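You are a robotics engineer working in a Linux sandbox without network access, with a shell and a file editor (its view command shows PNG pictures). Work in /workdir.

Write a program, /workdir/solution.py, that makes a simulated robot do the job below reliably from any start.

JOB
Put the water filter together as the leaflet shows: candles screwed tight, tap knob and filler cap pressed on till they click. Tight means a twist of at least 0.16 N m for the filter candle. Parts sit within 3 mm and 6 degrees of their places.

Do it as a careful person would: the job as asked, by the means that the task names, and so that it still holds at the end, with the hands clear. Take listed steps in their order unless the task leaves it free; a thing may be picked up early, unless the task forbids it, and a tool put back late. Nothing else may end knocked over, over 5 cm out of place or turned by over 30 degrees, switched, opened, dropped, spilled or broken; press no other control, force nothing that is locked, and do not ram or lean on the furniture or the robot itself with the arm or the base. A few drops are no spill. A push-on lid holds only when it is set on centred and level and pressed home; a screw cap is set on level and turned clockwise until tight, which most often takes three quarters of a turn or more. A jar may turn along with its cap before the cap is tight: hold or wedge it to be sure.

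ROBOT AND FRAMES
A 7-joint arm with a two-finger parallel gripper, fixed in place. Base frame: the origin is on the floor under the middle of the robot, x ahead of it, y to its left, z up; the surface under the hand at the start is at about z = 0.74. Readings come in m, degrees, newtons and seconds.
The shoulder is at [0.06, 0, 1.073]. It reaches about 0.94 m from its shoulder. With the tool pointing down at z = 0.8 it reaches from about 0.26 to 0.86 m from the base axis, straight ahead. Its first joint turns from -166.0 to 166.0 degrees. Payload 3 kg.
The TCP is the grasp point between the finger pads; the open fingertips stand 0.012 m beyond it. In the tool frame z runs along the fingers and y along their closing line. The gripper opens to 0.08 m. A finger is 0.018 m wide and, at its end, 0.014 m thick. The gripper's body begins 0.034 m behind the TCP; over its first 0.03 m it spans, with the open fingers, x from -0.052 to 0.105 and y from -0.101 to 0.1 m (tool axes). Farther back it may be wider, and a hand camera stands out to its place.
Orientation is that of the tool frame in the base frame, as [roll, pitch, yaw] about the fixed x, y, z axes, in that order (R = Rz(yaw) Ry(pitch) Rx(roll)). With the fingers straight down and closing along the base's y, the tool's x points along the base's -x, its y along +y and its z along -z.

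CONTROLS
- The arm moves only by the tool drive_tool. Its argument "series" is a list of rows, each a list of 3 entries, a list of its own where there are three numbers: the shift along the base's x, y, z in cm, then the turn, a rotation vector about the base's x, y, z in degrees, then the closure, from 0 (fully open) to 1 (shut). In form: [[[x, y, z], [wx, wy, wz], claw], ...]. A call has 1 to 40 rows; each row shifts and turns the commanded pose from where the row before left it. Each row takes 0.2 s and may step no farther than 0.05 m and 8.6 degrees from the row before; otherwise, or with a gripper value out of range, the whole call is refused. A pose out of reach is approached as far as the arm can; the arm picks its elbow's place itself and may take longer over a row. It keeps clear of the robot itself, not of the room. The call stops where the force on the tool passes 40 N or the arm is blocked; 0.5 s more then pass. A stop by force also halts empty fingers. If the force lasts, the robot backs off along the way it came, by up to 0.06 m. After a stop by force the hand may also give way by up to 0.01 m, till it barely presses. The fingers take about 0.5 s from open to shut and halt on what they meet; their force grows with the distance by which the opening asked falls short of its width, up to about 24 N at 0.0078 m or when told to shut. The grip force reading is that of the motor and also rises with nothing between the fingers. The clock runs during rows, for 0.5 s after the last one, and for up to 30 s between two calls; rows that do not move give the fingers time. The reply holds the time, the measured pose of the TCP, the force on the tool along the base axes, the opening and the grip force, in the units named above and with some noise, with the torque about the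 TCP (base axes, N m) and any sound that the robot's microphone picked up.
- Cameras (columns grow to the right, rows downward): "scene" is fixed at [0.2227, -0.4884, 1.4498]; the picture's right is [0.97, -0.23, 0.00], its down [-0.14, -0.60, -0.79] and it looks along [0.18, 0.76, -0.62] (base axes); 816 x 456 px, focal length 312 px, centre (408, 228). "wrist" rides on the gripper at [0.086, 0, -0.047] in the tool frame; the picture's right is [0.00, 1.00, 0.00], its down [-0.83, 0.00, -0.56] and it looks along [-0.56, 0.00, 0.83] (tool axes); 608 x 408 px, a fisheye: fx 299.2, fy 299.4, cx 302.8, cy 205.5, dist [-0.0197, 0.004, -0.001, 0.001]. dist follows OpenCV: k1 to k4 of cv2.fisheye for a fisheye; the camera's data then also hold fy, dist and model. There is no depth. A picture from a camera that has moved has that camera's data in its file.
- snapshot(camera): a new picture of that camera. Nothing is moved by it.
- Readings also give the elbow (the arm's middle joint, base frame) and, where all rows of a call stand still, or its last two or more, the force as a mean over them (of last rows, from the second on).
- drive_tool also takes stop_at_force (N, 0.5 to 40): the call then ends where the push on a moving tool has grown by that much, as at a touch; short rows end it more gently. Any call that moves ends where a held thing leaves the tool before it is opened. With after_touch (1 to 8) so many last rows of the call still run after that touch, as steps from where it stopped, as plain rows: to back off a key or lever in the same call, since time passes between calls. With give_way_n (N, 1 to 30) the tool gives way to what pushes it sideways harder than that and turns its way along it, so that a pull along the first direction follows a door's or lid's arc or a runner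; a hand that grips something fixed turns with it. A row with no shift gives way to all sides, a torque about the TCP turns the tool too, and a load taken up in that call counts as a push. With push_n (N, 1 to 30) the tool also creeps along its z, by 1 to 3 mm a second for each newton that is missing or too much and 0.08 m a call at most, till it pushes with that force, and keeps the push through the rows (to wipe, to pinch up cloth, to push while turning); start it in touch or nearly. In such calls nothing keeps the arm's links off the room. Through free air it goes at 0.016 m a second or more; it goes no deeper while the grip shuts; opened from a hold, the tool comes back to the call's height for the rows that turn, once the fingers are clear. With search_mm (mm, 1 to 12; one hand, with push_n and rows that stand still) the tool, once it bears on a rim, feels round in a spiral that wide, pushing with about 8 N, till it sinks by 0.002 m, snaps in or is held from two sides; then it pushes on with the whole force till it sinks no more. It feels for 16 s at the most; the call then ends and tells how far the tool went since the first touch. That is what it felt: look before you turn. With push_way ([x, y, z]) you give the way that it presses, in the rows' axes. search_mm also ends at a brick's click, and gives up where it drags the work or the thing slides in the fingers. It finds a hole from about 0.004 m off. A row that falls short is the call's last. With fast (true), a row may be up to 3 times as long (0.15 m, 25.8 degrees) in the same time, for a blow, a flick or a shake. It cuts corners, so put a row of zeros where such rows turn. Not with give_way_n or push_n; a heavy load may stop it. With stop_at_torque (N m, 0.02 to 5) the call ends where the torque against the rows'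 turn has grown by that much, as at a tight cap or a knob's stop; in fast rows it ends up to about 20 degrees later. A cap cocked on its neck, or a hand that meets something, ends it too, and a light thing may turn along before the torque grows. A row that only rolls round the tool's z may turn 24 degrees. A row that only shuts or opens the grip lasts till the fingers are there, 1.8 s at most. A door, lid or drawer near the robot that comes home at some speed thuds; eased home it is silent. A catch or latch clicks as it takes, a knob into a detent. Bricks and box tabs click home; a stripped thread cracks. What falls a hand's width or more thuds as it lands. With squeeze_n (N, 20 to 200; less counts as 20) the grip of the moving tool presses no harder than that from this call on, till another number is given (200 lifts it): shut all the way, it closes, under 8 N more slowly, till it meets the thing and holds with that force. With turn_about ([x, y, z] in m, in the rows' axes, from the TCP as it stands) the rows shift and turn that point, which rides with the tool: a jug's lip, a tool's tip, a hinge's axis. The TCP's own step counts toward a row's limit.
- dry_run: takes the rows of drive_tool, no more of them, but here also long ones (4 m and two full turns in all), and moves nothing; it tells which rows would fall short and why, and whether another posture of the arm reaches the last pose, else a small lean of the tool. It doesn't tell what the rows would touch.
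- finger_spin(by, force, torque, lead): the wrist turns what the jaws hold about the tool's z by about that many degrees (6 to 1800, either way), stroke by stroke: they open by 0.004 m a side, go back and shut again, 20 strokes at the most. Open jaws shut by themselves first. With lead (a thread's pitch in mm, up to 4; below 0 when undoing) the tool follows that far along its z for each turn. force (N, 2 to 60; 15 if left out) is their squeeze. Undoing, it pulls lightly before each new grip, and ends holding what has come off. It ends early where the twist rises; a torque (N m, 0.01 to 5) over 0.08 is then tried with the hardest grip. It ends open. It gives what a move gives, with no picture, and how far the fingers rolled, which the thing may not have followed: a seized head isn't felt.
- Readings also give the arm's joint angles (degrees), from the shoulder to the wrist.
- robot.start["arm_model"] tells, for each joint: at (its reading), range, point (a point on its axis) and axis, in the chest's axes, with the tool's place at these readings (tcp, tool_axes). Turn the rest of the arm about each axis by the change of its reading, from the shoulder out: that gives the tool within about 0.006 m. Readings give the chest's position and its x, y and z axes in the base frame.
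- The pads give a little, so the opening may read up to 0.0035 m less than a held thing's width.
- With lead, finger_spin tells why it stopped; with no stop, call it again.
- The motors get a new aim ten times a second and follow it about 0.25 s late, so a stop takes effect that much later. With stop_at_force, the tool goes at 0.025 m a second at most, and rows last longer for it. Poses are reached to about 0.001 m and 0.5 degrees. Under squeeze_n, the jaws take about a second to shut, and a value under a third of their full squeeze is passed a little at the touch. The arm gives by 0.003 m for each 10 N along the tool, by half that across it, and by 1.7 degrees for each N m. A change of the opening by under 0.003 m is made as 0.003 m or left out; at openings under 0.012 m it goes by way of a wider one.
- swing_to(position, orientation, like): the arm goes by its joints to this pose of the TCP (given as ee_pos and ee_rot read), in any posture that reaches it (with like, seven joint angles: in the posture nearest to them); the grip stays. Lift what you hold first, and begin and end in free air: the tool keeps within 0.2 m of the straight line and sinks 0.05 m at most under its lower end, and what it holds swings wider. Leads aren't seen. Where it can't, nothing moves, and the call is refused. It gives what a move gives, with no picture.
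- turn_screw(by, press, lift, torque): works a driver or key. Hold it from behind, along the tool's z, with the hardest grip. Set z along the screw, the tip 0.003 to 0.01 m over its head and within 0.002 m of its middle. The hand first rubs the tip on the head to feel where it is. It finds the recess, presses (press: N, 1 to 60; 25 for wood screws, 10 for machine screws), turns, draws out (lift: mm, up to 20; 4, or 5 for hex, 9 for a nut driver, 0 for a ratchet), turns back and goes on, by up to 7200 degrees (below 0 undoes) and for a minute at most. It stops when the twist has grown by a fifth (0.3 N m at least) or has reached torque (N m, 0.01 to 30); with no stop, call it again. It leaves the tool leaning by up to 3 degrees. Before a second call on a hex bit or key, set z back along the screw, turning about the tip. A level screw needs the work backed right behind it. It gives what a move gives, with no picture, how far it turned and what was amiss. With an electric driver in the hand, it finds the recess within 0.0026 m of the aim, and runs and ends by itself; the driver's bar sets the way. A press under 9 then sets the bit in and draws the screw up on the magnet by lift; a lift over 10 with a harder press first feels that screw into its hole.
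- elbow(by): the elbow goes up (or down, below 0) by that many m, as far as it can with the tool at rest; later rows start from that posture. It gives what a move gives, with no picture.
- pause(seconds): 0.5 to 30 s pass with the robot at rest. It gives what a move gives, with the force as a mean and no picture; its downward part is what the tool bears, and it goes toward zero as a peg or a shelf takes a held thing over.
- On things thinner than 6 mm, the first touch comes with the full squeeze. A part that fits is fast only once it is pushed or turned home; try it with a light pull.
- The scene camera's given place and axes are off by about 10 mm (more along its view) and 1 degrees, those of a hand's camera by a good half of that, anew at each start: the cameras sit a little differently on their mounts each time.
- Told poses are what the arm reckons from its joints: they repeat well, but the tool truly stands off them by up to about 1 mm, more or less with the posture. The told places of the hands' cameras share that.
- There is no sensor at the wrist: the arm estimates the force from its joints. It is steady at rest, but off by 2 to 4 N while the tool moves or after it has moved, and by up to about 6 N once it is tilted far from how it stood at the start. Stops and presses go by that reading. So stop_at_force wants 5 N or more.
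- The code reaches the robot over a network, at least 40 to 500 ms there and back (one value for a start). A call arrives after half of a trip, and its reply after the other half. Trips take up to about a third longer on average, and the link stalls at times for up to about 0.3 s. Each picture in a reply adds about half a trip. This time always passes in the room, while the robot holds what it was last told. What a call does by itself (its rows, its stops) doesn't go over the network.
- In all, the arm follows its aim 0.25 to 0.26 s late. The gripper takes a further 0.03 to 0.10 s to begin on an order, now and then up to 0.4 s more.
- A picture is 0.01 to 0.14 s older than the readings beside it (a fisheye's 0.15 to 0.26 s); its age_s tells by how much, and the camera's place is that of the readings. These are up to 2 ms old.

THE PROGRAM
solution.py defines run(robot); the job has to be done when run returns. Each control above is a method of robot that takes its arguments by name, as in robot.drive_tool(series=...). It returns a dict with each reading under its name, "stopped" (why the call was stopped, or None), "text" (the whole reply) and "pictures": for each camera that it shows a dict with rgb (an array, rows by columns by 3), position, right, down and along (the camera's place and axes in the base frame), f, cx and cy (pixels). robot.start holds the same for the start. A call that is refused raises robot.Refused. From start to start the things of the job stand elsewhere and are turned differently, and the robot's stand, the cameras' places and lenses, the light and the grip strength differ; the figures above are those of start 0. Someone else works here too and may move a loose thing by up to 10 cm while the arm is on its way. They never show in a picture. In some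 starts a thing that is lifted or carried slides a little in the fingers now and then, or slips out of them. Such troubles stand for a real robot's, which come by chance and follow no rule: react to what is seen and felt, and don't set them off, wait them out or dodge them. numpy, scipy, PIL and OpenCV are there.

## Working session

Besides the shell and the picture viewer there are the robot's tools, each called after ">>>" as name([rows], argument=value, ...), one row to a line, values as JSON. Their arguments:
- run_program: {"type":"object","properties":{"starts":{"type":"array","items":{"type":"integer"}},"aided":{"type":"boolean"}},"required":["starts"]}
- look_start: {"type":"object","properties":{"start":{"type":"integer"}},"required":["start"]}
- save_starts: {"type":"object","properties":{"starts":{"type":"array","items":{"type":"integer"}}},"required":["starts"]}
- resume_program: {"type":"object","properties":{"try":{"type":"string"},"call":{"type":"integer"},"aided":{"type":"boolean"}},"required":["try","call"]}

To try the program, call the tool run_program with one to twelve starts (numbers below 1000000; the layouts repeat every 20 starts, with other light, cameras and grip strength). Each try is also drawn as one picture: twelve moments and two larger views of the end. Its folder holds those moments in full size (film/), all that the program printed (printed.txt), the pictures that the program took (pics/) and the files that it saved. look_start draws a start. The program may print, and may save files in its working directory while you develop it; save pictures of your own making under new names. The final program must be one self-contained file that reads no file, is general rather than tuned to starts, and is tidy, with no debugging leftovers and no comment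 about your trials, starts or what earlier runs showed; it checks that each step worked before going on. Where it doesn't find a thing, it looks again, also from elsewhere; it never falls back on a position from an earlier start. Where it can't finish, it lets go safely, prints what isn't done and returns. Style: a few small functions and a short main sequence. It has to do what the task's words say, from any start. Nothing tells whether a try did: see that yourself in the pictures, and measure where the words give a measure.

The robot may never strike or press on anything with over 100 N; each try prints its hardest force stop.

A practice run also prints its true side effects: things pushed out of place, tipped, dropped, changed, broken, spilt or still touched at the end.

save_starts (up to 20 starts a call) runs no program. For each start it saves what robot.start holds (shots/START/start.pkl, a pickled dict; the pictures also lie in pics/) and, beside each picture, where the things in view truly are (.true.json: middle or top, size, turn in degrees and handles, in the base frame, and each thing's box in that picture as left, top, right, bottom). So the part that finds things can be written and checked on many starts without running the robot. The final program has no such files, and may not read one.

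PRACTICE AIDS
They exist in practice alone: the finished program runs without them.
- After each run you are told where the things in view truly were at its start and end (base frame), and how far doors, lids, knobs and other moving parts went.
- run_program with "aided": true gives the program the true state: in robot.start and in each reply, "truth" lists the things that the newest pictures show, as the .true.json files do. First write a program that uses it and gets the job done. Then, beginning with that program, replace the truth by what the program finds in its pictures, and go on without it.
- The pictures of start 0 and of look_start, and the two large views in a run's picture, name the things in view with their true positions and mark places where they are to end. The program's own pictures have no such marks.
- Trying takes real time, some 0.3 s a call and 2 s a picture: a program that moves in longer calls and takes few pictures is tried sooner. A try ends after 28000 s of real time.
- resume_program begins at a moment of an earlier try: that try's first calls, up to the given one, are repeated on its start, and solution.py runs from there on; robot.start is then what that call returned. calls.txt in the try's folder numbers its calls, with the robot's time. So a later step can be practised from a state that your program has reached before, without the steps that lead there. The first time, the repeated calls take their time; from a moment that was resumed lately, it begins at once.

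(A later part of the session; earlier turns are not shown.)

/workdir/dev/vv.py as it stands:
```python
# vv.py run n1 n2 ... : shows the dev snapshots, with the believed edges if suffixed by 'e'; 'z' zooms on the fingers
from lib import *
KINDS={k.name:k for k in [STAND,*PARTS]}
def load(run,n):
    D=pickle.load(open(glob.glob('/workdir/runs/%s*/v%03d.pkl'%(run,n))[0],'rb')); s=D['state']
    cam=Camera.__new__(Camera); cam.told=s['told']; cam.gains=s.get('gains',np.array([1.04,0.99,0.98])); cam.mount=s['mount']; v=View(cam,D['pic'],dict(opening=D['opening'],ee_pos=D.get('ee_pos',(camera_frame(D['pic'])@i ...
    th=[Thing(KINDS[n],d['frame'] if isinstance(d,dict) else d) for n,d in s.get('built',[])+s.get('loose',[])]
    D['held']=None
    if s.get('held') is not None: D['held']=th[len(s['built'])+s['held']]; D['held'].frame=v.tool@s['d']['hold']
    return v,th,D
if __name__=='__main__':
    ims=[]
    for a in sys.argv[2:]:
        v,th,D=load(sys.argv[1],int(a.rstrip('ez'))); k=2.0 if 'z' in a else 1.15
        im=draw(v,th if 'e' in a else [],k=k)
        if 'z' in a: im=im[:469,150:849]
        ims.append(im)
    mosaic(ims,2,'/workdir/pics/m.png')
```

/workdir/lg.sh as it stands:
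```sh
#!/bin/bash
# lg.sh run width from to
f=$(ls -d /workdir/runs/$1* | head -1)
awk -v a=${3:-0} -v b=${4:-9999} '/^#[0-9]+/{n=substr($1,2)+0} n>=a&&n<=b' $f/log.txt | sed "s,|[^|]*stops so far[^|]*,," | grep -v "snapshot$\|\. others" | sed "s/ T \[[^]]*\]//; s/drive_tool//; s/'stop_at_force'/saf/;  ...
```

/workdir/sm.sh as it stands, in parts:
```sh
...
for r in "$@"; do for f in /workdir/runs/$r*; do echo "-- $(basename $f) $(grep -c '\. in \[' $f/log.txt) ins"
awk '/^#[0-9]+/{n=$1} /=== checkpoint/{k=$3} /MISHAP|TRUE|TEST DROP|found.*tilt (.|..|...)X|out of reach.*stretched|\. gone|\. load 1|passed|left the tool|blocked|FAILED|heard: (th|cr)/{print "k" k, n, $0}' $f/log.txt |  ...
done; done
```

>>> run_program(starts=[1019,1039,1059,1021,1022,1023,1024,1025,1026,1027,1029,1030], aided=true)

```text
start 1019: the program ran to its end; ended at 982 s after 370 calls; force stops 0; side effects: none; picture: runs/046_start1019/film.png
truly, at the start (base frame, m): drip dish middle [0.326, 0.436, 0.747], turned -44.0 degrees; drip grid middle [0.411, 0.376, 0.749], turned -52.0 degrees; clear lower tank middle [0.19, 0.67, 0.79], turned -56.0 degrees; mineral cartridge middle [0.263, 0.529, 0.778], turned -62.0 degrees; blue upper tank middle [0.361, 0.836, 0.778], turned -23.0 degrees; red sealing washer middle [0.533, 0.371, 0.744], turned -52.0 degrees; red sealing washer middle [0.678, 0.296, 0.744], turned -33.0 degrees; red sealing washer middle [0.599, 0.316, 0.744], turned -45.0 degrees; filter cover middle [0.748, 0.537, 0.762], turned -39.0 degrees; green filler sieve middle [0.479, 0.299, 0.755], turned -52.0 degrees; blue tap knob middle [0.716, 0.258, 0.749], turned -12.0 degrees; filter candle middle [0.624, 0.398, 0.777], turned -45.0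 degrees; filter candle middle [0.73, 0.383, 0.777], turned -8.0 degrees; filter candle middle [0.769, 0.298, 0.777], turned -46.0 degrees; blue filler cap middle [0.548, 0.25, 0.754], turned -34.0 degrees
truly, at the end (base frame, m): drip dish middle [0.447, 0.505, 0.754], turned -45.0 degrees; drip grid middle [0.447, 0.505, 0.76], turned -46.0 degrees; clear lower tank middle [0.494, 0.551, 0.874], turned -44.0 degrees; mineral cartridge middle [0.515, 0.573, 0.866], turned -80.0 degrees; blue upper tank middle [0.515, 0.573, 0.95], turned -44.0 degrees; filter cover middle [0.516, 0.572, 1.003], turned -44.0 degrees; green filler sieve middle [0.515, 0.572, 1.02], turned -62.0 degrees; blue tap knob middle [0.447, 0.503, 0.871], turned -31.0 degrees; blue filler cap middle [0.515, 0.572, 1.044], turned -4.0 degrees
DONE

start 1039: the program ran to its end; ended at 1102 s after 366 calls; force stops 0; side effects: none; picture: runs/046_start1039/film.png
truly, at the start (base frame, m): drip dish middle [0.326, 0.436, 0.747], turned -44.0 degrees; drip grid middle [0.411, 0.376, 0.749], turned -52.0 degrees; clear lower tank middle [0.19, 0.67, 0.79], turned -56.0 degrees; mineral cartridge middle [0.263, 0.529, 0.778], turned -62.0 degrees; blue upper tank middle [0.361, 0.836, 0.778], turned -23.0 degrees; red sealing washer middle [0.533, 0.371, 0.744], turned -52.0 degrees; red sealing washer middle [0.678, 0.296, 0.744], turned -33.0 degrees; red sealing washer middle [0.599, 0.316, 0.744], turned -45.0 degrees; filter cover middle [0.748, 0.537, 0.762], turned -39.0 degrees; green filler sieve middle [0.479, 0.299, 0.755], turned -52.0 degrees; blue tap knob middle [0.716, 0.258, 0.749], turned -12.0 degrees; filter candle middle [0.624, 0.398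, 0.777], turned -45.0 degrees; filter candle middle [0.73, 0.383, 0.777], turned -8.0 degrees; filter candle middle [0.769, 0.298, 0.777], turned -46.0 degrees; blue filler cap middle [0.548, 0.25, 0.754], turned -34.0 degrees
truly, at the end (base frame, m): drip dish middle [0.446, 0.504, 0.754], turned -45.0 degrees; drip grid middle [0.446, 0.504, 0.76], turned -46.0 degrees; clear lower tank middle [0.494, 0.552, 0.874], turned -45.0 degrees; mineral cartridge middle [0.515, 0.573, 0.866], turned -82.0 degrees; blue upper tank middle [0.515, 0.573, 0.95], turned -45.0 degrees; filter cover middle [0.514, 0.573, 1.003], turned -45.0 degrees; green filler sieve middle [0.514, 0.574, 1.02], turned -61.0 degrees; blue tap knob middle [0.447, 0.504, 0.871], turned -32.0 degrees; blue filler cap middle [0.514, 0.574, 1.044], turned -4.0 degrees
DONE

start 1059: the program ran to its end; ended at 926 s after 356 calls; force stops 0; side effects: none; picture: runs/046_start1059/film.png
truly, at the start (base frame, m): drip dish middle [0.326, 0.436, 0.747], turned -44.0 degrees; drip grid middle [0.411, 0.376, 0.749], turned -52.0 degrees; clear lower tank middle [0.19, 0.67, 0.79], turned -56.0 degrees; mineral cartridge middle [0.263, 0.529, 0.778], turned -62.0 degrees; blue upper tank middle [0.361, 0.836, 0.778], turned -23.0 degrees; red sealing washer middle [0.533, 0.371, 0.744], turned -52.0 degrees; red sealing washer middle [0.678, 0.296, 0.744], turned -33.0 degrees; red sealing washer middle [0.599, 0.316, 0.744], turned -45.0 degrees; filter cover middle [0.748, 0.537, 0.762], turned -39.0 degrees; green filler sieve middle [0.479, 0.299, 0.755], turned -52.0 degrees; blue tap knob middle [0.716, 0.258, 0.749], turned -12.0 degrees; filter candle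 middle [0.624, 0.398, 0.777], turned -45.0 degrees; filter candle middle [0.73, 0.383, 0.777], turned -8.0 degrees; filter candle middle [0.769, 0.298, 0.777], turned -46.0 degrees; blue filler cap middle [0.548, 0.25, 0.754], turned -34.0 degrees; filter stand middle [0.488, 0.545, 0.785], turned -45.0 degrees
truly, at the end (base frame, m): drip dish middle [0.446, 0.504, 0.754], turned -45.0 degrees; drip grid middle [0.446, 0.504, 0.76], turned -46.0 degrees; clear lower tank middle [0.493, 0.551, 0.874], turned -45.0 degrees; mineral cartridge middle [0.514, 0.572, 0.866], turned -82.0 degrees; blue upper tank middle [0.514, 0.572, 0.95], turned -45.0 degrees; filter cover middle [0.514, 0.572, 1.003], turned -45.0 degrees; green filler sieve middle [0.513, 0.573, 1.02], turned -62.0 degrees; blue tap knob middle [0.446, 0.504, 0.871], turned -32.0 degrees; blue filler cap middle [0.513, 0.573, 1.044], turned -4.0 degrees; filter stand middle [0.488, 0.545, 0.785], turned -45.0 degrees
DONE

start 1021: the program ran to its end; ended at 1113 s after 400 calls; force stops 0; side effects: none; picture: runs/046_start1021/film.png
truly, at the start (base frame, m): drip dish middle [0.326, 0.451, 0.747], turned -48.0 degrees; drip grid middle [0.442, 0.384, 0.749], turned -33.0 degrees; clear lower tank middle [0.202, 0.695, 0.79], turned -60.0 degrees; mineral cartridge middle [0.269, 0.528, 0.778], turned -43.0 degrees; blue upper tank middle [0.341, 0.825, 0.778], turned -60.0 degrees; red sealing washer middle [0.534, 0.342, 0.744], turned -39.0 degrees; red sealing washer middle [0.627, 0.328, 0.744], turned -36.0 degrees; red sealing washer middle [0.663, 0.271, 0.744], turned -69.0 degrees; filter cover middle [0.794, 0.438, 0.762], turned -57.0 degrees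; green filler sieve middle [0.484, 0.292, 0.755], turned -42.0 degrees; blue tap knob middle [0.65, 0.166, 0.749], turned -58.0 degrees; filter candle middle [0.605, 0.388, 0.777], turned -50.0 degrees; filter candle middle [0.695, 0.357, 0.777], turned -25.0 degrees; filter candle middle [0.767, 0.303, 0.777], turned -69.0 degrees; blue filler cap middle [0.552, 0.246, 0.754], turned -45.0 degrees
truly, at the end (base frame, m): drip dish middle [0.447, 0.504, 0.754], turned -46.0 degrees; drip grid middle [0.447, 0.503, 0.76], turned -46.0 degrees; clear lower tank middle [0.494, 0.551, 0.874], turned -45.0 degrees; mineral cartridge middle [0.515, 0.572, 0.866], turned -53.0 degrees; blue upper tank middle [0.516, 0.572, 0.95], turned -45.0 degrees; filter cover middle [0.516, 0.573, 1.003], turned -45.0 degrees; green filler sieve middle [0.515, 0.574, 1.02], turned -61.0 degrees; blue tap knob middle [0.447, 0.504, 0.871], turned 42.0 degrees; blue filler cap middle [0.515, 0.574, 1.044], turned -16.0 degrees
DONE

start 1022: the program ran to its end; ended at 1178 s after 445 calls; force stops 0; side effects: none; picture: runs/046_start1022/film.png
truly, at the start (base frame, m): drip dish middle [0.315, 0.495, 0.747], turned -12.0 degrees; drip grid middle [0.423, 0.366, 0.749], turned -45.0 degrees; clear lower tank middle [0.205, 0.706, 0.79], turned -46.0 degrees; mineral cartridge middle [0.347, 0.616, 0.778], turned -38.0 degrees; blue upper tank middle [0.391, 0.839, 0.778], turned -19.0 degrees; red sealing washer middle [0.52, 0.37, 0.744], turned -42.0 degrees; red sealing washer middle [0.595, 0.301, 0.744], turned -45.0 degrees; red sealing washer middle [0.685, 0.242, 0.744], turned -41.0 degrees; filter cover middle [0.722, 0.431, 0.762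], turned -54.0 degrees; green filler sieve middle [0.494, 0.284, 0.755], turned -60.0 degrees; blue tap knob middle [0.601, 0.152, 0.749], turned -46.0 degrees; filter candle middle [0.604, 0.374, 0.777], turned -56.0 degrees; filter candle middle [0.662, 0.324, 0.777], turned -48.0 degrees; filter candle middle [0.731, 0.274, 0.777], turned -54.0 degrees; blue filler cap middle [0.577, 0.232, 0.754], turned -39.0 degrees
truly, at the end (base frame, m): drip dish middle [0.446, 0.504, 0.754], turned -45.0 degrees; drip grid middle [0.446, 0.504, 0.76], turned -44.0 degrees; clear lower tank middle [0.493, 0.551, 0.874], turned -45.0 degrees; mineral cartridge middle [0.514, 0.572, 0.866], turned 52.0 degrees; blue upper tank middle [0.514, 0.573, 0.95], turned -45.0 degrees; filter cover middle [0.514, 0.573, 1.003], turned -45.0 degrees; green filler sieve middle [0.513, 0.574, 1.02], turned -51.0 degrees; blue tap knob middle [0.446, 0.504, 0.871], turned 55.0 degrees; blue filler cap middle [0.513, 0.574, 1.044], turned -18.0 degrees
DONE

start 1023: the program ran to its end; ended at 974 s after 348 calls; force stops 0; side effects: none; picture: runs/046_start1023/film.png
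truly, at the start (base frame, m): drip dish middle [0.31, 0.455, 0.747], turned -48.0 degrees; drip grid middle [0.415, 0.399, 0.749], turned -50.0 degrees; clear lower tank middle [0.211, 0.692, 0.79], turned -41.0 degrees; mineral cartridge middle [0.274, 0.551, 0.778], turned -54.0 degrees; blue upper tank middle [0.437, 0.819, 0.778], turned -40.0 degrees; red sealing washer middle [0.554, 0.347, 0.744], turned -65.0 degrees; red sealing washer middle [0.607, 0.31, 0.744], turned -44.0 degrees; red sealing washer middle [0.693, 0.231, 0.744], turned -23.0 degrees; filter cover middle [0.782, 0.422, 0.762], turned -56.0 degrees; green filler sieve middle [0.484, 0.311, 0.755], turned -44.0 degrees; blue tap knob middle [0.664, 0.185, 0.749], turned -39.0 degrees; filter candle middle [0.573, 0.415, 0.777], turned -30.0 degrees; filter candle middle [0.66, 0.369, 0.777], turned -44.0 degrees; filter candle middle [0.733, 0.275, 0.777], turned -33.0 degrees; blue filler cap middle [0.557, 0.235, 0.754], turned -52.0 degrees; filter stand middle [0.488, 0.545, 0.785], turned -45.0 degrees
truly, at the end (base frame, m): drip dish middle [0.446, 0.504, 0.754], turned -45.0 degrees; drip grid middle [0.447, 0.504, 0.76], turned -45.0 degrees; clear lower tank middle [0.494, 0.55, 0.874], turned -45.0 degrees; mineral cartridge middle [0.515, 0.572, 0.866], turned -73.0 degrees; blue upper tank middle [0.515, 0.571, 0.95], turned -45.0 degrees; filter cover middle [0.515, 0.572, 1.003], turned -45.0 degrees; green filler sieve middle [0.515, 0.572, 1.02], turned -33.0 degrees; blue tap knob middle [0.446, 0.503, 0.871], turned 81.0 degrees; blue filler cap middle [0.515, 0.572, 1.044], turned -21.0 degrees; filter stand middle [0.488, 0.545, 0.785], turned -45.0 degrees
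DONE

start 1024: the program ran to its end; ended at 742 s after 290 calls; force stops 0; side effects: none; picture: runs/046_start1024/film.png
truly, at the start (base frame, m): drip dish middle [0.334, 0.459, 0.747], turned -23.0 degrees; drip grid middle [0.395, 0.371, 0.749], turned -38.0 degrees; clear lower tank middle [0.222, 0.682, 0.79], turned -34.0 degrees; mineral cartridge middle [0.258, 0.52, 0.778], turned -35.0 degrees; blue upper tank middle [0.394, 0.783, 0.778], turned -59.0 degrees; red sealing washer middle [0.517, 0.357, 0.744], turned -25.0 degrees; red sealing washer middle [0.599, 0.304, 0.744], turned -33.0 degrees; red sealing washer middle [0.645, 0.204, 0.744], turned -44.0 degrees; filter cover middle [0.782, 0.454, 0.762], turned -47.0 degrees; green filler sieve middle [0.459, 0.313, 0.755], turned -52.0 degrees; blue tap knob middle [0.696, 0.236, 0.749], turned -9.0 degrees; filter candle middle [0.607, 0.414, 0.777], turned -58.0 degrees; filter candle middle [0.652, 0.347, 0.777], turned -52.0 degrees; filter candle middle [0.749, 0.271, 0.777], turned -40.0 degrees; blue filler cap middle [0.549, 0.254, 0.754], turned -47.0 degrees
truly, at the end (base frame, m): drip dish middle [0.447, 0.504, 0.754], turned -45.0 degrees; drip grid middle [0.447, 0.504, 0.76], turned -45.0 degrees; clear lower tank middle [0.494, 0.551, 0.874], turned -45.0 degrees; mineral cartridge middle [0.516, 0.572, 0.866], turned -55.0 degrees; blue upper tank middle [0.515, 0.572, 0.95], turned -46.0 degrees; filter cover middle [0.782, 0.454, 0.762], turned -47.0 degrees; green filler sieve middle [0.459, 0.313, 0.755], turned -52.0 degrees; blue tap knob middle [0.447, 0.504, 0.871], turned 50.0 degrees; filter candle middle [0.474, 0.615, 0.961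], turned -88.0 degrees; filter candle middle [0.515, 0.572, 0.961], turned -43.0 degrees; filter candle middle [0.557, 0.529, 0.966], turned 89.0 degrees; blue filler cap middle [0.549, 0.254, 0.754], turned -47.0 degrees
FAILED Trouble("a filter candle doesn't get tight")

start 1025: the program ran to its end; ended at 1019 s after 371 calls; force stops 0; side effects: none; picture: runs/046_start1025/film.png
truly, at the start (base frame, m): drip dish middle [0.332, 0.461, 0.747], turned -58.0 degrees; drip grid middle [0.441, 0.379, 0.749], turned -50.0 degrees; clear lower tank middle [0.193, 0.676, 0.79], turned -57.0 degrees; mineral cartridge middle [0.276, 0.538, 0.778], turned -38.0 degrees; blue upper tank middle [0.383, 0.784, 0.778], turned -65.0 degrees; red sealing washer middle [0.536, 0.336, 0.744], turned -46.0 degrees; red sealing washer middle [0.618, 0.316, 0.744], turned -41.0 degrees; red sealing washer middle [0.611, 0.249, 0.744], turned -45.0 degrees; filter cover middle [0.765, 0.475, 0.762], turned -18.0 degrees; green filler sieve middle [0.483, 0.288, 0.755], turned -39.0 degrees; blue tap knob middle [0.668, 0.2, 0.749], turned -45.0 degrees; filter candle middle [0.576, 0.405, 0.777], turned -67.0 degrees; filter candle middle [0.663, 0.358, 0.777], turned -57.0 degrees; filter candle middle [0.705, 0.296, 0.777], turned -20.0 degrees; blue filler cap middle [0.544, 0.229, 0.754], turned -49.0 degrees
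truly, at the end (base frame, m): drip dish middle [0.447, 0.504, 0.754], turned -45.0 degrees; drip grid middle [0.446, 0.505, 0.76], turned -45.0 degrees; clear lower tank middle [0.494, 0.551, 0.874], turned -45.0 degrees; mineral cartridge middle [0.514, 0.572, 0.866], turned -53.0 degrees; blue upper tank middle [0.515, 0.572, 0.95], turned -45.0 degrees; filter cover middle [0.515, 0.572, 1.003], turned -45.0 degrees; green filler sieve middle [0.514, 0.572, 1.02], turned -40.0 degrees; blue tap knob middle [0.446, 0.504, 0.871], turned 71.0 degrees; blue filler cap middle [0.514, 0.572, 1.044], turned -14.0 degrees
DONE

start 1026: the program ran to its end; ended at 491 s after 178 calls; force stops 0; side effects: none; picture: runs/046_start1026/film.png
truly, at the start (base frame, m): drip dish middle [0.327, 0.456, 0.747], turned -33.0 degrees; drip grid middle [0.43, 0.365, 0.749], turned -53.0 degrees; clear lower tank middle [0.206, 0.69, 0.79], turned -24.0 degrees; mineral cartridge middle [0.272, 0.53, 0.778], turned -47.0 degrees; blue upper tank middle [0.408, 0.82, 0.778], turned -42.0 degrees; red sealing washer middle [0.546, 0.352, 0.744], turned -29.0 degrees; red sealing washer middle [0.589, 0.295, 0.744], turned -43.0 degrees; red sealing washer middle [0.652, 0.28, 0.744], turned -53.0 degrees; filter cover middle [0.773, 0.47, 0.762], turned -38.0 degrees; green filler sieve middle [0.49, 0.289, 0.755], turned -37.0 degrees; blue tap knob middle [0.618, 0.135, 0.749], turned -56.0 degrees; filter candle middle [0.608, 0.394, 0.777], turned -57.0 degrees; filter candle middle [0.667, 0.361, 0.777], turned -64.0 degrees; filter candle middle [0.753, 0.281, 0.777], turned -22.0 degrees; blue filler cap middle [0.543, 0.228, 0.754], turned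 -43.0 degrees; filter stand middle [0.488, 0.545, 0.785], turned -45.0 degrees
truly, at the end (base frame, m): drip dish middle [0.447, 0.504, 0.754], turned -45.0 degrees; drip grid middle [0.447, 0.505, 0.76], turned -45.0 degrees; clear lower tank middle [0.494, 0.552, 0.874], turned -45.0 degrees; mineral cartridge middle [0.515, 0.574, 0.866], turned -58.0 degrees; blue upper tank middle [0.348, 0.753, 0.789], turned -38.0 degrees; red sealing washer middle [0.546, 0.352, 0.744], turned -29.0 degrees; red sealing washer middle [0.589, 0.295, 0.744], turned -43.0 degrees; red sealing washer middle [0.652, 0.28, 0.744], turned -53.0 degrees; filter cover middle [0.773, 0.47, 0.762], turned -38.0 degrees; green filler sieve middle [0.49, 0.289, 0.755], turned -37.0 degrees; blue tap knob middle [0.447, 0.505, 0.871], turned 53.0 degrees; filter candle middle [0.608, 0.394, 0.777], turned -57.0 degrees; filter candle middle [0.667, 0.361, 0.777], turned -64.0 degrees; filter candle middle [0.753, 0.281, 0.777], turned -22.0 degrees; blue filler cap middle [0.543, 0.228, 0.754], turned -43.0 degrees; filter stand middle [0.488, 0.545, 0.785], turned -45.0 degrees
FAILED Trouble('no upper tank is in sight')

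start 1027: the program ran to its end; ended at 1058 s after 337 calls; force stops 0; side effects: none; picture: runs/046_start1027/film.png
truly, at the start (base frame, m): drip dish middle [0.348, 0.464, 0.747], turned -58.0 degrees; drip grid middle [0.444, 0.388, 0.749], turned -37.0 degrees; clear lower tank middle [0.188, 0.668, 0.79], turned -53.0 degrees; mineral cartridge middle [0.252, 0.525, 0.778], turned -61.0 degrees; blue upper tank middle [0.39, 0.817, 0.778], turned -39.0 degrees; red sealing washer middle [0.55, 0.354, 0.744], turned -21.0 degrees; red sealing washer middle [0.595, 0.301, 0.744], turned -45.0 degrees; red sealing washer middle [0.678, 0.267, 0.744], turned -48.0 degrees; filter cover middle [0.711, 0.431, 0.762], turned -42.0 degrees; green filler sieve middle [0.474, 0.298, 0.755], turned -48.0 degrees; blue tap knob middle [0.646, 0.144, 0.749], turned -12.0 degrees; filter candle middle [0.587, 0.404, 0.777], turned -32.0 degrees; filter candle middle [0.655, 0.329, 0.777], turned -29.0 degrees; filter candle middle [0.766, 0.275, 0.777], turned -46.0 degrees; blue filler cap middle [0.57, 0.234, 0.754], turned -49.0 degrees
truly, at the end (base frame, m): drip dish middle [0.447, 0.504, 0.754], turned -45.0 degrees; drip grid middle [0.447, 0.504, 0.76], turned -45.0 degrees; clear lower tank middle [0.494, 0.552, 0.874], turned -45.0 degrees; mineral cartridge middle [0.515, 0.573, 0.866], turned -81.0 degrees; blue upper tank middle [0.515, 0.573, 0.95], turned -45.0 degrees; filter cover middle [0.515, 0.574, 1.003], turned -45.0 degrees; green filler sieve middle [0.514, 0.573, 1.02], turned -38.0 degrees; blue tap knob middle [0.447, 0.504, 0.871], turned 98.0 degrees; blue filler cap middle [0.514, 0.573, 1.044], turned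 -18.0 degrees
DONE

start 1029: the program ran to its end; ended at 963 s after 355 calls; force stops 0; side effects: none; picture: runs/046_start1029/film.png
truly, at the start (base frame, m): drip dish middle [0.575, 0.098, 0.747], turned -81.0 degrees; drip grid middle [0.56, -0.023, 0.749], turned -101.0 degrees; clear lower tank middle [0.656, 0.359, 0.79], turned -89.0 degrees; mineral cartridge middle [0.625, 0.193, 0.778], turned -70.0 degrees; blue upper tank middle [0.852, 0.279, 0.778], turned -84.0 degrees; red sealing washer middle [0.712, -0.129, 0.744], turned -104.0 degrees; red sealing washer middle [0.654, -0.184, 0.744], turned -93.0 degrees; red sealing washer middle [0.651, -0.264, 0.744], turned -87.0 degrees; filter cover middle [0.842, -0.272, 0.762], turned -87.0 degrees; green filler sieve middle [0.545, -0.138, 0.755], turned -98.0 degrees; blue tap knob middle [0.602, -0.352, 0.749], turned -98.0 degrees; filter candle middle [0.775, -0.126, 0.777], turned -94.0 degrees; filter candle middle [0.737, -0.229, 0.777], turned -98.0 degrees; filter candle middle [0.674, -0.339, 0.777], turned -77.0 degrees; blue filler cap middle [0.566, -0.247, 0.754], turned -86.0 degrees
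truly, at the end (base frame, m): drip dish middle [0.672, 0.041, 0.754], turned -90.0 degrees; drip grid middle [0.673, 0.041, 0.76], turned -91.0 degrees; clear lower tank middle [0.738, 0.04, 0.874], turned -90.0 degrees; mineral cartridge middle [0.768, 0.04, 0.866], turned -120.0 degrees; blue upper tank middle [0.768, 0.041, 0.95], turned -90.0 degrees; filter cover middle [0.769, 0.041, 1.003], turned -90.0 degrees; green filler sieve middle [0.77, 0.042, 1.02], turned -75.0 degrees; blue tap knob middle [0.671, 0.04, 0.871], turned 32.0 degrees; blue filler cap middle [0.77, 0.042, 1.044], turned -46.0 degrees
DONE

start 1030: the program ran to its end; ended at 1039 s after 341 calls; force stops 0; side effects: none; picture: runs/046_start1030/film.png
truly, at the start (base frame, m): drip dish middle [0.33, 0.451, 0.747], turned -50.0 degrees; drip grid middle [0.42, 0.358, 0.749], turned -61.0 degrees; clear lower tank middle [0.177, 0.674, 0.79], turned -39.0 degrees; mineral cartridge middle [0.258, 0.535, 0.778], turned -21.0 degrees; blue upper tank middle [0.407, 0.808, 0.778], turned -66.0 degrees; red sealing washer middle [0.583, 0.373, 0.744], turned -42.0 degrees; red sealing washer middle [0.619, 0.298, 0.744], turned -48.0 degrees; red sealing washer middle [0.708, 0.27, 0.744], turned -73.0 degrees; filter cover middle [0.761, 0.475, 0.762], turned -46.0 degrees; green filler sieve middle [0.498, 0.304, 0.755], turned -40.0 degrees; blue tap knob middle [0.682, 0.155, 0.749], turned -71.0 degrees; filter candle middle [0.602, 0.436, 0.777], turned -35.0 degrees; filter candle middle [0.665, 0.342, 0.777], turned -42.0 degrees; filter candle middle [0.761, 0.32, 0.777], turned -36.0 degrees; blue filler cap middle [0.545, 0.227, 0.754], turned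 -49.0 degrees
truly, at the end (base frame, m): drip dish middle [0.447, 0.504, 0.754], turned -45.0 degrees; drip grid middle [0.447, 0.505, 0.76], turned -45.0 degrees; clear lower tank middle [0.494, 0.551, 0.874], turned -45.0 degrees; mineral cartridge middle [0.515, 0.573, 0.866], turned -42.0 degrees; blue upper tank middle [0.515, 0.572, 0.95], turned -46.0 degrees; filter cover middle [0.515, 0.572, 1.003], turned -46.0 degrees; blue tap knob middle [0.446, 0.504, 0.871], turned 39.0 degrees
DONE
```

```bash
cd /workdir; ./lg.sh 046_start1024 330 262 290 | cut -c1-330; echo; ./lg.sh 046_start1026 200 128 145 | cut -c1-200; grep "found\|gone" runs/046_start1026/log.txt | tail -5 | cut -c1-170
```

```text
 . confirm rival 0.71 candle m0.70 S [378.7 -47.7 0.] up [0. -0.] yaw -0.0 H [0.2 0.6 147.9] err [1.1 -0.9 -0.2] tilt 0
#263 {saf: 6} t690 p [0.7506, 0.2694, 0.8128] F [-0.1, -3.7, -0.5] o42.9 
 . confirm rival 0.66 candle m0.66 S [378.9 -47.4 0.] up [0. -0.] yaw -0.0 H [0.4 0.6 73.] err [1.4 -0.9 -0.2] tilt 0
 . joint candle m0.67 S [378.8 -47.5 0.] up [0. -0.] yaw -0.0 H [0.5 0.5 73.] err [1.3 -0.9 -0.2] tilt 0
#265 {} t692 p [0.7506, 0.2694, 0.8128] F [-0.4, -3.7, -0.9] o23.2 
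#266 {} t693 p [0.7499, 0.2691, 0.8424] F [1.2, -4.0, -4.0] o23.2 
 . load 0 0.9 px 0.00 candle m0.67 S [378.3 -48. 29.9] up [0.5 -0.4] yaw 0.2 H [0.8 0.4 72.7] err [1.6 -1.3 -0.3] tilt 0
#268 {} t701 p [0.5605, 0.528, 1.0356] F [0.4, -1.4, 0.5] o23.2 
 . TRUE SLIDE filter candle [-2.4 0.3 0.2] tilt 0 at [0.56 0.528 1.]
 . load 0 0.2 px 0.00 candle m0.65 S [62.3 -0.2 222.9] up [-0. 0.2] yaw 131.1 H [0.8 0.5 72.9] err [0.4 -0.2 -0.3] tilt 0
 . base tank m0.82 S [0.1 -0.4 172.] up [-0. -0.] yaw -0.7 H [-47.1 39.8 124.] err [0.3 -0.4 -0.2] tilt 0
#270 {saf: 6} t704 p [0.5582, 0.5283, 1.0108] F [-1.5, -2.8, 0.1] o23.2 
#271 {saf: 6} t706 p [0.558, 0.5288, 1.0106] F [0.0, -1.7, -1.1] o23.2 
 . load 0 0.2 px 0.00 candle m0.66 S [60.1 -1.1 198.3] up [0. -0.1] yaw 129.1 H [1. 0.6 72.6] err [0.1 -0.5 0.] tilt 1
#273 {saf: 5} t708 p [0.5581, 0.5294, 1.002] F [-1.2, -2.2, 1.0] o23.2  5: FORCE
 . in [-0. 0.5 0.7] candle m0.00 S [59.2 -0.7 189.5] up [0.4 0.] yaw 129.4 H [1. 0.4 72.7] err [1. 0.3 0.3] tilt 0
#274 {} t709 p [0.5581, 0.5294, 1.002] F [-1.3, -2.1, 0.1] o29.3 
#275 {} t711 p [0.5579, 0.5292, 1.052] F [0.7, -4.9, -2.4] o29.3 
 . seated [-0. 0. 0.5] 0.4 candle m0.71 S [60.1 -1. 189.3] up [-0.4 0.1] yaw -0.7 H [2.3 -0. 122.9] err [1.1 -0.2 0.] tilt 0
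#277 {} t713 p [0.5586, 0.5263, 1.0317] F [1.9, -2.9, -2.1] o40.3 
#278 {saf: 6} t715 p [0.5586, 0.5275, 1.0173] F [-1.5, -4.9, -2.7] o40.3  6: FORCE
#279 finger_spin {'by': 1440, 'force': 24, 'torque': 0.26, 'lead': 1.6} t718 p [0.5587, 0.5275, 1.0174] F [-1.5, -4.9, -2.6] o0.0 |fingers rolled: 0.0|strokes: 0|stopped: the jaws are shut, and hold nothing
#280 finger_spin {'by': 1440, 'force': 24, 'torque': 0.26, 'lead': 1.6} t720 p [0.5587, 0.5275, 1.0174] F [-1.6, -4.8, -2.6] o0.0 |fingers rolled: 0.0|strokes: 0|stopped: the jaws are shut, and hold nothing
#281 finger_spin {'by': 1440, 'force': 24, 'torque': 0.26, 'lead': 1.6} t722 p [0.5587, 0.5275, 1.0174] F [-1.6, -4.8, -2.6] o0.0 |fingers rolled: 0.0|strokes: 0|stopped: the jaws are shut, and hold nothing
#282 finger_spin {'by': 1440, 'force': 24, 'torque': 0.26, 'lead': 1.6} t724 p [0.5587, 0.5275, 1.0174] F [-1.6, -4.8, -2.6] o0.0 |fingers rolled: 0.0|strokes: 0|stopped: the jaws are shut, and hold nothing
#283 finger_spin {'by': 1440, 'force': 24, 'torque': 0.26, 'lead': 1.6} t726 p [0.5587, 0.5275, 1.0174] F [-1.6, -4.8, -2.6] o0.0 |fingers rolled: 0.0|strokes: 0|stopped: the jaws are shut, and hold nothing
#284 finger_spin {'by': 1440, 'force': 24, 'torque': 0.26, 'lead': 1.6} t728 p [0.5587, 0.5275, 1.0174] F [-1.5, -4.8, -2.6] o0.0 |fingers rolled: 0.0|strokes: 0|stopped: the jaws are shut, and hold nothing
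#285 {} t730 p [0.5587, 0.5275, 1.0174] F [-1.4, -4.7, -2.7] o14.8 
#286 {} t732 p [0.5587, 0.5275, 1.0676] F [-0.2, -3.1, -1.6] o14.8 
FAILED Traceback (most recent call last):
 File "solution.py", line 1546, in run
 try: assemble(job, step)
 ~~~~~~~~^^^^^^^^^^^
 File "solution.py", line 1433, in assemble
 fasten(job, thing)
 ~~~~~~^^^^^^^^^^^^
 File "solution.py", line 1424, in screw
 raise Trouble("a filter candle doesn't get tight")
<run_path>.Trouble: a filter candle doesn't get tight

#287 {} t734 p [0.5584, 0.5276, 1.1178] F [-1.5, -1.4, -2.1] o14.8 
#288 {} t739 p [0.1443, 0.3751, 1.0661] F [0.5, -2.7, -1.0] o80.2 
#289 swing_to {} t741 p [0.1454, 0.376, 1.1261] F [-0.7, -3.9, -0.7] o80.2 
#290 {} t742 p [0.1437, 0.3748, 1.0661] F [-0.7, -3.0, -1.1] o80.2 

#128 {} t258 p [0.3743, 0.7799, 1.0346] F [-0.9, 1.9, -0.5] o0.0 
#129 {} t265 p [0.3606, 0.7352, 0.9289] F [0.9, 1.5, -0.5] o79.7 
#131 {} t270 p [0.3828, 0.7258, 0.9293] F [-1.1, 1.3, -0.8] o79.7 
#133 {} t274 p [0.3879, 0.7234, 0.929] F [0.5, 0.9, -1.2] o79.7 
#134 swing_to {} t276 p [0.3856, 0.7163, 0.9906] F [0.0, -1.1, -2.4] o79.7 
#135 {} t277 p [0.3891, 0.7231, 0.9292] F [-0.4, 1.3, -1.1] o79.7 
 . found upper tank tank m0.19 S [-248.7 11.5 0.] up [-0. 0.] yaw 8.4 H [-36.8 -38.3 189.1] err [0. 3.4 -11.] tilt 92
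#137 {} t308 p [0.3751, 0.6567, 1.0092] F [-0.1, 0.8, -0.9] o79.7 
#139 {} t313 p [0.4166, 0.5864, 0.9895] F [-1.5, -0.3, -1.7] o79.7 
#140 swing_to {} t314 p [0.4166, 0.5862, 1.0502] F [0.1, 0.4, -3.6] o79.7 
#141 {} t316 p [0.4167, 0.5866, 0.9899] F [-1.7, -0.2, -0.7] o79.7 
#143 {} t322 p [0.4301, 0.4176, 1.0294] F [0.2, 1.6, -0.4] o79.7 
#145 {} t326 p [0.5719, 0.3613, 0.9999] F [-0.3, 1.2, -1.1] o79.7 
   . found tap knob knob m0.83 S [ 381.8 -236.4    0. ] up [-0.  0.] yaw -0.0 H [ -55.2 -151.5  249.2] err [-0.3  0.1 -1.4] tilt 0
   . found upper tank tank m0.19 S [-248.7   11.5    0. ] up [-0.  0.] yaw 8.4 H [-36.8 -38.3 189.1] err [  0.    3.4 -11. ] tilt 92
   . found upper tank tank m0.30 S [-251.4   19.1    0. ] up [-0. -0.] yaw 7.3 H [477.  316.3 136.8] err [  3.5  10.7 -11. ] tilt 92
   . found upper tank tank m0.31 S [-251.2   18.9   -0. ] up [-0. -0.] yaw 7.1 H [385.5 281.6 157.2] err [  3.4  10.4 -11. ] tilt 92
   . found upper tank tank m0.29 S [-249.2   19.2   -0. ] up [ 0. -0.] yaw 7.7 H [429.8 300.  142.9] err [  5.1   9.2 -11. ] tilt 92
```

```bash
cd /workdir; ./lg.sh 046_start1026 200 122 128 | cut -c1-200; grep -h -A3 "left the tool" runs/0[234]*/log.txt | grep -v "TEST" | grep "MISHAP" | awk '{print $3, $NF}' | sort | uniq -c | tr '\n' ';'; cd dev; python3 vv.py 046_start1026 130 132 136 138
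```

```text
 . confirm rival 0.48 tank m0.81 S [-251.1 98.8 0.] up [0. -0.] yaw 3.2 H [-0.2 -24.9 73.6] err [0. -0.2 -0.] tilt 0
 . joint tank m0.83 S [-251.1 98.8 0.] up [0. -0.] yaw 3.1 H [-0.2 -24.9 73.6] err [0.1 -0.2 -0.] tilt 0
#123 {} t252 p [0.377, 0.7848, 0.8015] F [-0.4, 0.6, -0.3] o2.8 
#124 {} t253 p [0.3774, 0.7852, 0.8326] F [0.7, 0.5, -3.1] o2.8 
 . load 1 2.5 px 0.36 tank m0.69 S [-251.1 115.7 47.3] up [0.9 -17.5] yaw 2.6 H [0.2 -46.3 62.5] err [-0.8 0.2 0.4] tilt 18
#126 {} t255 p [0.3761, 0.7835, 0.9855] F [1.1, 0.7, 0.1] o0.0 heard: thud| 6: the held thing left the tool; the commanded pose is now the measured one
 . TRUE SLIDE blue upper tank [-1.1 146.7 149.1] tilt 92 at [0.348 0.753 0.789]
 . MISHAP tank m0.00 S [-250.9 113.8 200.4] up [0.9 -17.7] yaw 2.7 H [0.2 -46.3 62.5] err [63. 68.5 187.5] tilt 92
#128 {} t258 p [0.3743, 0.7799, 1.0346] F [-0.9, 1.9, -0.5] o0.0 
      5 candle 0;      1 candle 1;      1 candle 3;      1 candle 9;      5 candle 91;      1 cap 0;      3 cartridge 0;      1 cartridge 90;      3 cover 0;      2 dish 0;      1 dish 18;      1 dish 180;      2 grid 0;      1 knob 90;      4 tank 0;      1 tank 110;      1 tank 92;     14 washer 0;      1 washer 53;
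```

View /workdir/pics/m.png

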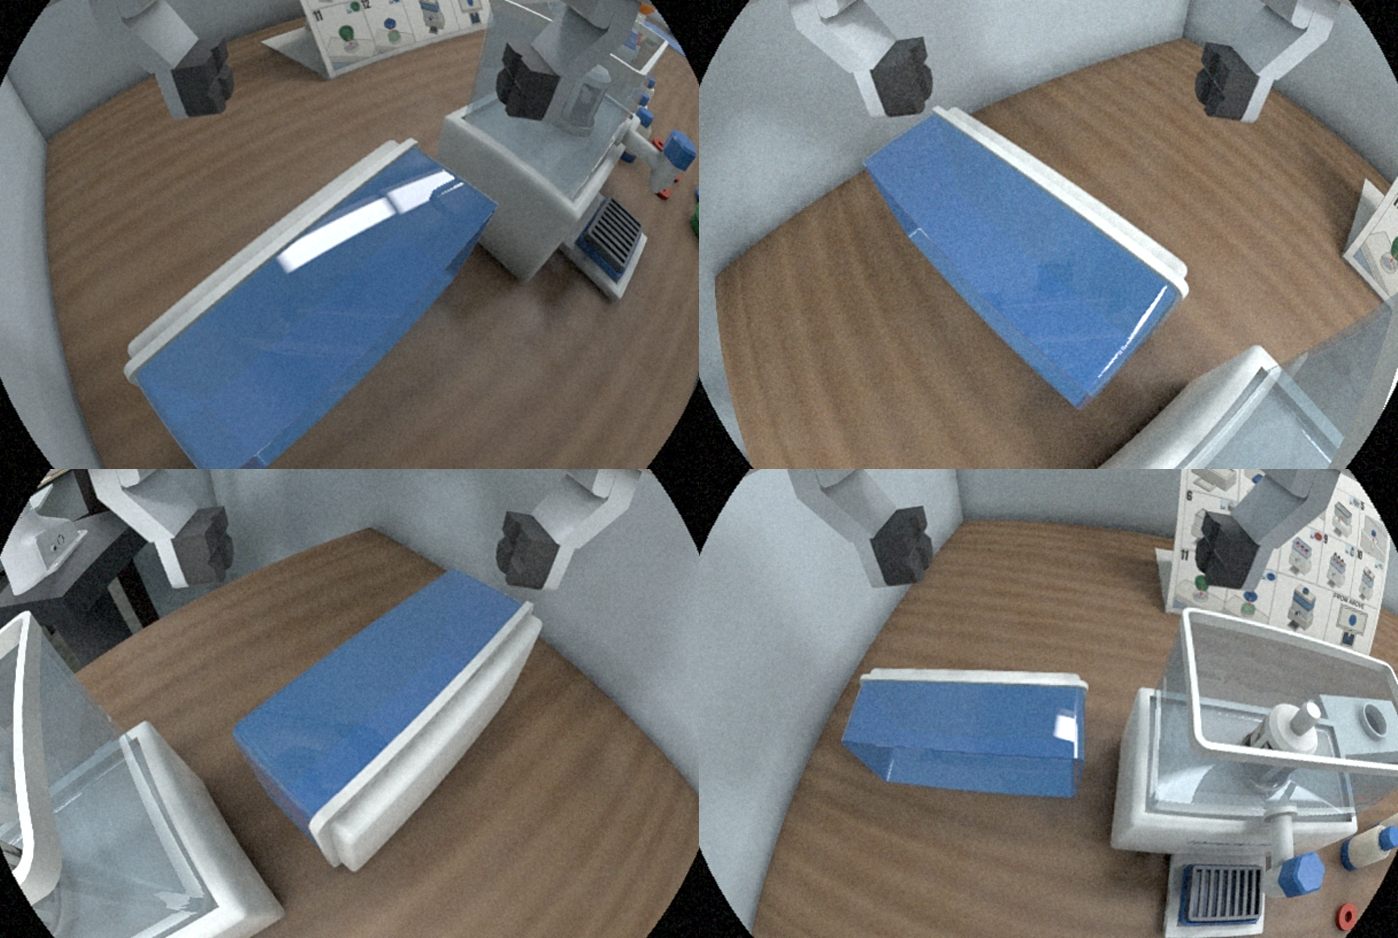

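```bash
cd /workdir; grep -H "MISHAP tank\|SLIDE.*tank\|TEST DROP.*tank" runs/0[234]*/log.txt | grep -v "start1008" | sed "s/runs.//; s/.log.txt//; s/  */ /g; s/ H \[[^]]*\]//; s/ yaw [-0-9.]*//" | cut -c1-170 | tail -32
```

```text
029_start53: . MISHAP tank m0.00 S [ 5.9 10. 84. ] up [0. 0.] err [ 8.9 4.1 -1.3] tilt 0
029_start53: . TRUE SLIDE blue upper tank [ 7.6 -0.5 -1.3] tilt 19 at [0.41 0.762 0.824]
029_start53: . MISHAP tank m0.00 S [ 6.1 0.7 84. ] up [0. 0.] err [ 1.4 -1.6 -1.3] tilt 0
029_start53: . TRUE SLIDE blue upper tank [ 6.9 -0.9 -1.6] tilt 20 at [0.416 0.758 0.822]
029_start53: . MISHAP tank m0.00 S [ 5.5 1.7 172. ] up [-0. -0.] err [ 0.5 1.8 -1.3] tilt 0
029_start53: . MISHAP tank m0.00 S [ 7.2 1.8 172. ] up [-0. -0.] err [ 1.8 0.7 -1.3] tilt 0
029_start53: . MISHAP tank m0.00 S [ 7.3 2.1 172. ] up [-0. -0.] err [ 2.1 0.8 -1.3] tilt 0
029_start53: . MISHAP tank m0.00 S [ 7.3 2. 172. ] up [-0. -0.] err [ 2. 0.8 -1.3] tilt 0
029_start53: . MISHAP tank m0.00 S [ 7.4 2. 172. ] up [-0. -0.] err [ 2.1 0.7 -1.3] tilt 0
029_start53: . MISHAP tank m0.00 S [ 7.2 2. 172. ] up [-0. -0.] err [ 1.9 0.8 -1.3] tilt 0
029_start53: . MISHAP tank m0.00 S [ 7.2 2.1 172. ] up [ 0. -0.] err [ 2. 0.9 -1.3] tilt 0
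029_start53: . MISHAP tank m0.00 S [ 7.3 2. 172. ] up [ 0. -0.] err [ 2. 0.8 -1.3] tilt 0
029_start53: . MISHAP tank m0.00 S [ 7.2 2.1 172. ] up [ 0. -0.] err [ 2. 0.9 -1.3] tilt 0
029_start53: . MISHAP tank m0.00 S [ 7.2 2. 172. ] up [ 0. -0.] err [ 1.9 0.9 -1.3] tilt 0
029_start53: . MISHAP tank m0.00 S [ 7.3 2. 172. ] up [ 0. -0.] err [ 1.9 0.7 -1.3] tilt 0
029_start53: . MISHAP tank m0.00 S [ 7.2 2. 172. ] up [ 0. -0.] err [ 1.9 0.8 -1.3] tilt 0
029_start53: . MISHAP tank m0.00 S [ 7.2 1.8 172. ] up [ 0. -0.] err [ 1.8 0.7 -1.3] tilt 0
029_start53: . MISHAP tank m0.00 S [ 7.2 1.9 172. ] up [ 0. -0.] err [ 1.9 0.8 -1.3] tilt 0
029_start57: . MISHAP tank m0.00 S [ -1.5 -0.8 172. ] up [-0. -0.] err [-0. 0.7 -0.3] tilt 0
030_start64: . TRUE SLIDE blue upper tank [1. 0.2 6.9] tilt 0 at [0.515 0.574 0.983]
030_start69: . MISHAP tank m0.00 S [-239.6 82.7 31.1] up [0.2 0.2] err [-0.2 0.2 30. ] tilt 0
039_start59: . TRUE SLIDE blue upper tank [ 0.3 123.2 119.7] tilt 0 at [0.333 0.766 0.778]
039_start59: . MISHAP tank m0.00 S [-302.3 93.4 154.2] up [ 6.9 -16.4] err [ 30. 74.8 151.8] tilt 0
039_start59: . TRUE SLIDE blue upper tank [-14.3 172.9 187.2] tilt 110 at [0.263 0.6 0.8 ]
039_start59: . MISHAP tank m0.00 S [-245.6 7.9 209.9] up [0.1 0.4] err [ 84.3 151.4 187.4] tilt 110
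044_start1000: . MISHAP tank m0.00 S [-0.1 -0.6 84. ] up [-0. -0.] err [-0.1 0.1 -0.8] tilt 0
045_start1013: . TRUE SLIDE blue upper tank [ 11.7 123. 122.4] tilt 0 at [0.384 0.748 0.778]
045_start1013: . MISHAP tank m0.00 S [-226.1 121.9 156. ] up [ -0.6 -17.5] err [ 49.6 62.4 153.6] tilt 0
046_start1021: . MISHAP tank m0.00 S [ -0.6 0.7 172. ] up [-0. -0.] err [-0.6 0.8 -1.5] tilt 0
046_start1022: . MISHAP tank m0.00 S [ -3.1 -0.9 172. ] up [-0. -0.] err [-3.9 3.2 0.1] tilt 0
046_start1026: . TRUE SLIDE blue upper tank [ -1.1 146.7 149.1] tilt 92 at [0.348 0.753 0.789]
046_start1026: . MISHAP tank m0.00 S [-250.9 113.8 200.4] up [ 0.9 -17.7] err [ 63. 68.5 187.5] tilt 92
```

```bash
cd /workdir; for r in 1021 1022; do n=$(awk '/^#[0-9]+/{n=substr($1,2)} /MISHAP tank/{print n; exit}' runs/046_start$r/log.txt); ./lg.sh 046_start$r 200 $((n-7)) $((n+1)) | cut -c1-175; grep -m3 "found stand" runs/046_start$r/log.txt | cut -c1-170; echo; done
```

```text
#299 {saf: 6} t889 p [0.5159, 0.5717, 1.0372] F [0.6, -2.1, -0.2] o55.5 
#300 {saf: 6} t892 p [0.5147, 0.5731, 1.0369] F [-2.0, -1.7, 0.0] o55.5 
#301 {saf: 6} t894 p [0.5146, 0.5722, 1.0366] F [0.3, -2.7, -0.8] o55.5 
#302 {saf: 6} t897 p [0.5151, 0.5728, 1.0372] F [-2.0, -1.7, -1.9] o55.5 
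 . load 0 0.4 px 0.00 cover m0.68 S [-0.9 0.4 250.8] up [0.3 0.] yaw 0.9 H [19.8 0.4 43.6] err [-1. -0.3 -1.6] tilt 0
#304 {saf: 5} t899 p [0.5153, 0.5732, 1.0332] F [-2.2, -1.7, -0.7] o55.5  5: FORCE
 . in [0.1 0.5 6.3] cover m0.00 S [-0.9 1.1 246.8] up [0.1 -0.4] yaw 0.9 H [19.8 0.3 43.7] err [-0.6 -0.8 -1.7] tilt 3
#305 {} t902 p [0.5152, 0.5723, 1.062] F [-1.8, -1.2, -0.3] o55.5 
 . load 0 3.4 px 0.00 cover m0.62 S [-0.3 0.8 275.7] up [0.5 -1.7] yaw -0.4 H [19.4 0.1 43.7] err [-0.7 -0.9 -1.7] tilt 3
 . MISHAP tank m0.00 S [-0.6 0.7 172.] up [-0. -0.] yaw 0.5 H [62.3 1.1 138.1] err [-0.6 0.8 -1.5] tilt 0
#307 {} t908 p [0.7844, 0.4441, 0.8261] F [2.7, -3.3, -0.2] o55.5 
   . found stand stand m0.60 S [-0.1  0.2  0. ] up [-0.  0.] yaw 0.0 H [253.3 214.4 180.5] err [-0.1  0.6  0.8] tilt 0

 . load 0 0.1 px 0.00 cover m0.70 S [-3.3 0.2 250.9] up [0.5 0.2] yaw 0.1 H [11.3 0.7 44.9] err [-1. -0.9 1.1] tilt 0
#348 {saf: 5} t972 p [0.5116, 0.578, 1.034] F [2.5, 0.0, 0.5] o55.7  4: FORCE
 . in [-0.2 -0.1 7.1] cover m0.00 S [-3.6 0.1 247.6] up [0.5 0.1] yaw 0.1 H [11.3 0.6 44.9] err [-1.3 -0.9 0.8] tilt 1
#349 {} t974 p [0.5109, 0.5792, 1.0616] F [3.0, -2.6, -1.2] o55.7 
 . load 0 0.9 px 0.00 cover m0.72 S [-5. 0.7 275.1] up [0.4 -0.2] yaw 0.7 H [10.9 0.7 45.1] err [-0.9 -0.4 1.3] tilt 1
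 . base tank m0.73 S [-3.1 -0.9 172.] up [-0. -0.] yaw 0.5 H [34.5 2.2 145.5] err [-3.9 3.2 0.1] tilt 0
#351 {saf: 6} t977 p [0.5101, 0.5762, 1.0373] F [1.3, -3.2, -1.3] o55.7 
 . load 0 0.6 px 0.00 cover m0.71 S [-2.9 -1.9 250.9] up [-0. -0.3] yaw 0.6 H [11.1 0.7 45.] err [-0.5 -0.7 1.1] tilt 1
#353 {saf: 5} t979 p [0.5098, 0.5762, 1.0331] F [0.7, -3.8, -1.0] o55.7  4: FORCE
 . in [-0.2 -0.1 6.2] cover m0.00 S [-3.4 -2.5 246.7] up [0.3 0.1] yaw 0.3 H [11.3 0.6 44.9] err [-1.1 -0.7 0.9] tilt 3
#354 {} t981 p [0.5095, 0.5772, 1.0621] F [0.0, -2.1, -0.8] o55.7 
 . MISHAP tank m0.00 S [-3.1 -0.9 172.] up [-0. -0.] yaw 0.5 H [32.2 1.2 146.5] err [-3.9 3.2 0.1] tilt 0
#355 {} t986 p [0.7205, 0.4354, 0.8261] F [1.3, -2.3, -0.3] o55.7 
   . found stand stand m0.60 S [-0. -0. -0.] up [-0. -0.] yaw 0.1 H [251.4 215.4 181.3] err [-1.4  1.2  2.5] tilt 0
```

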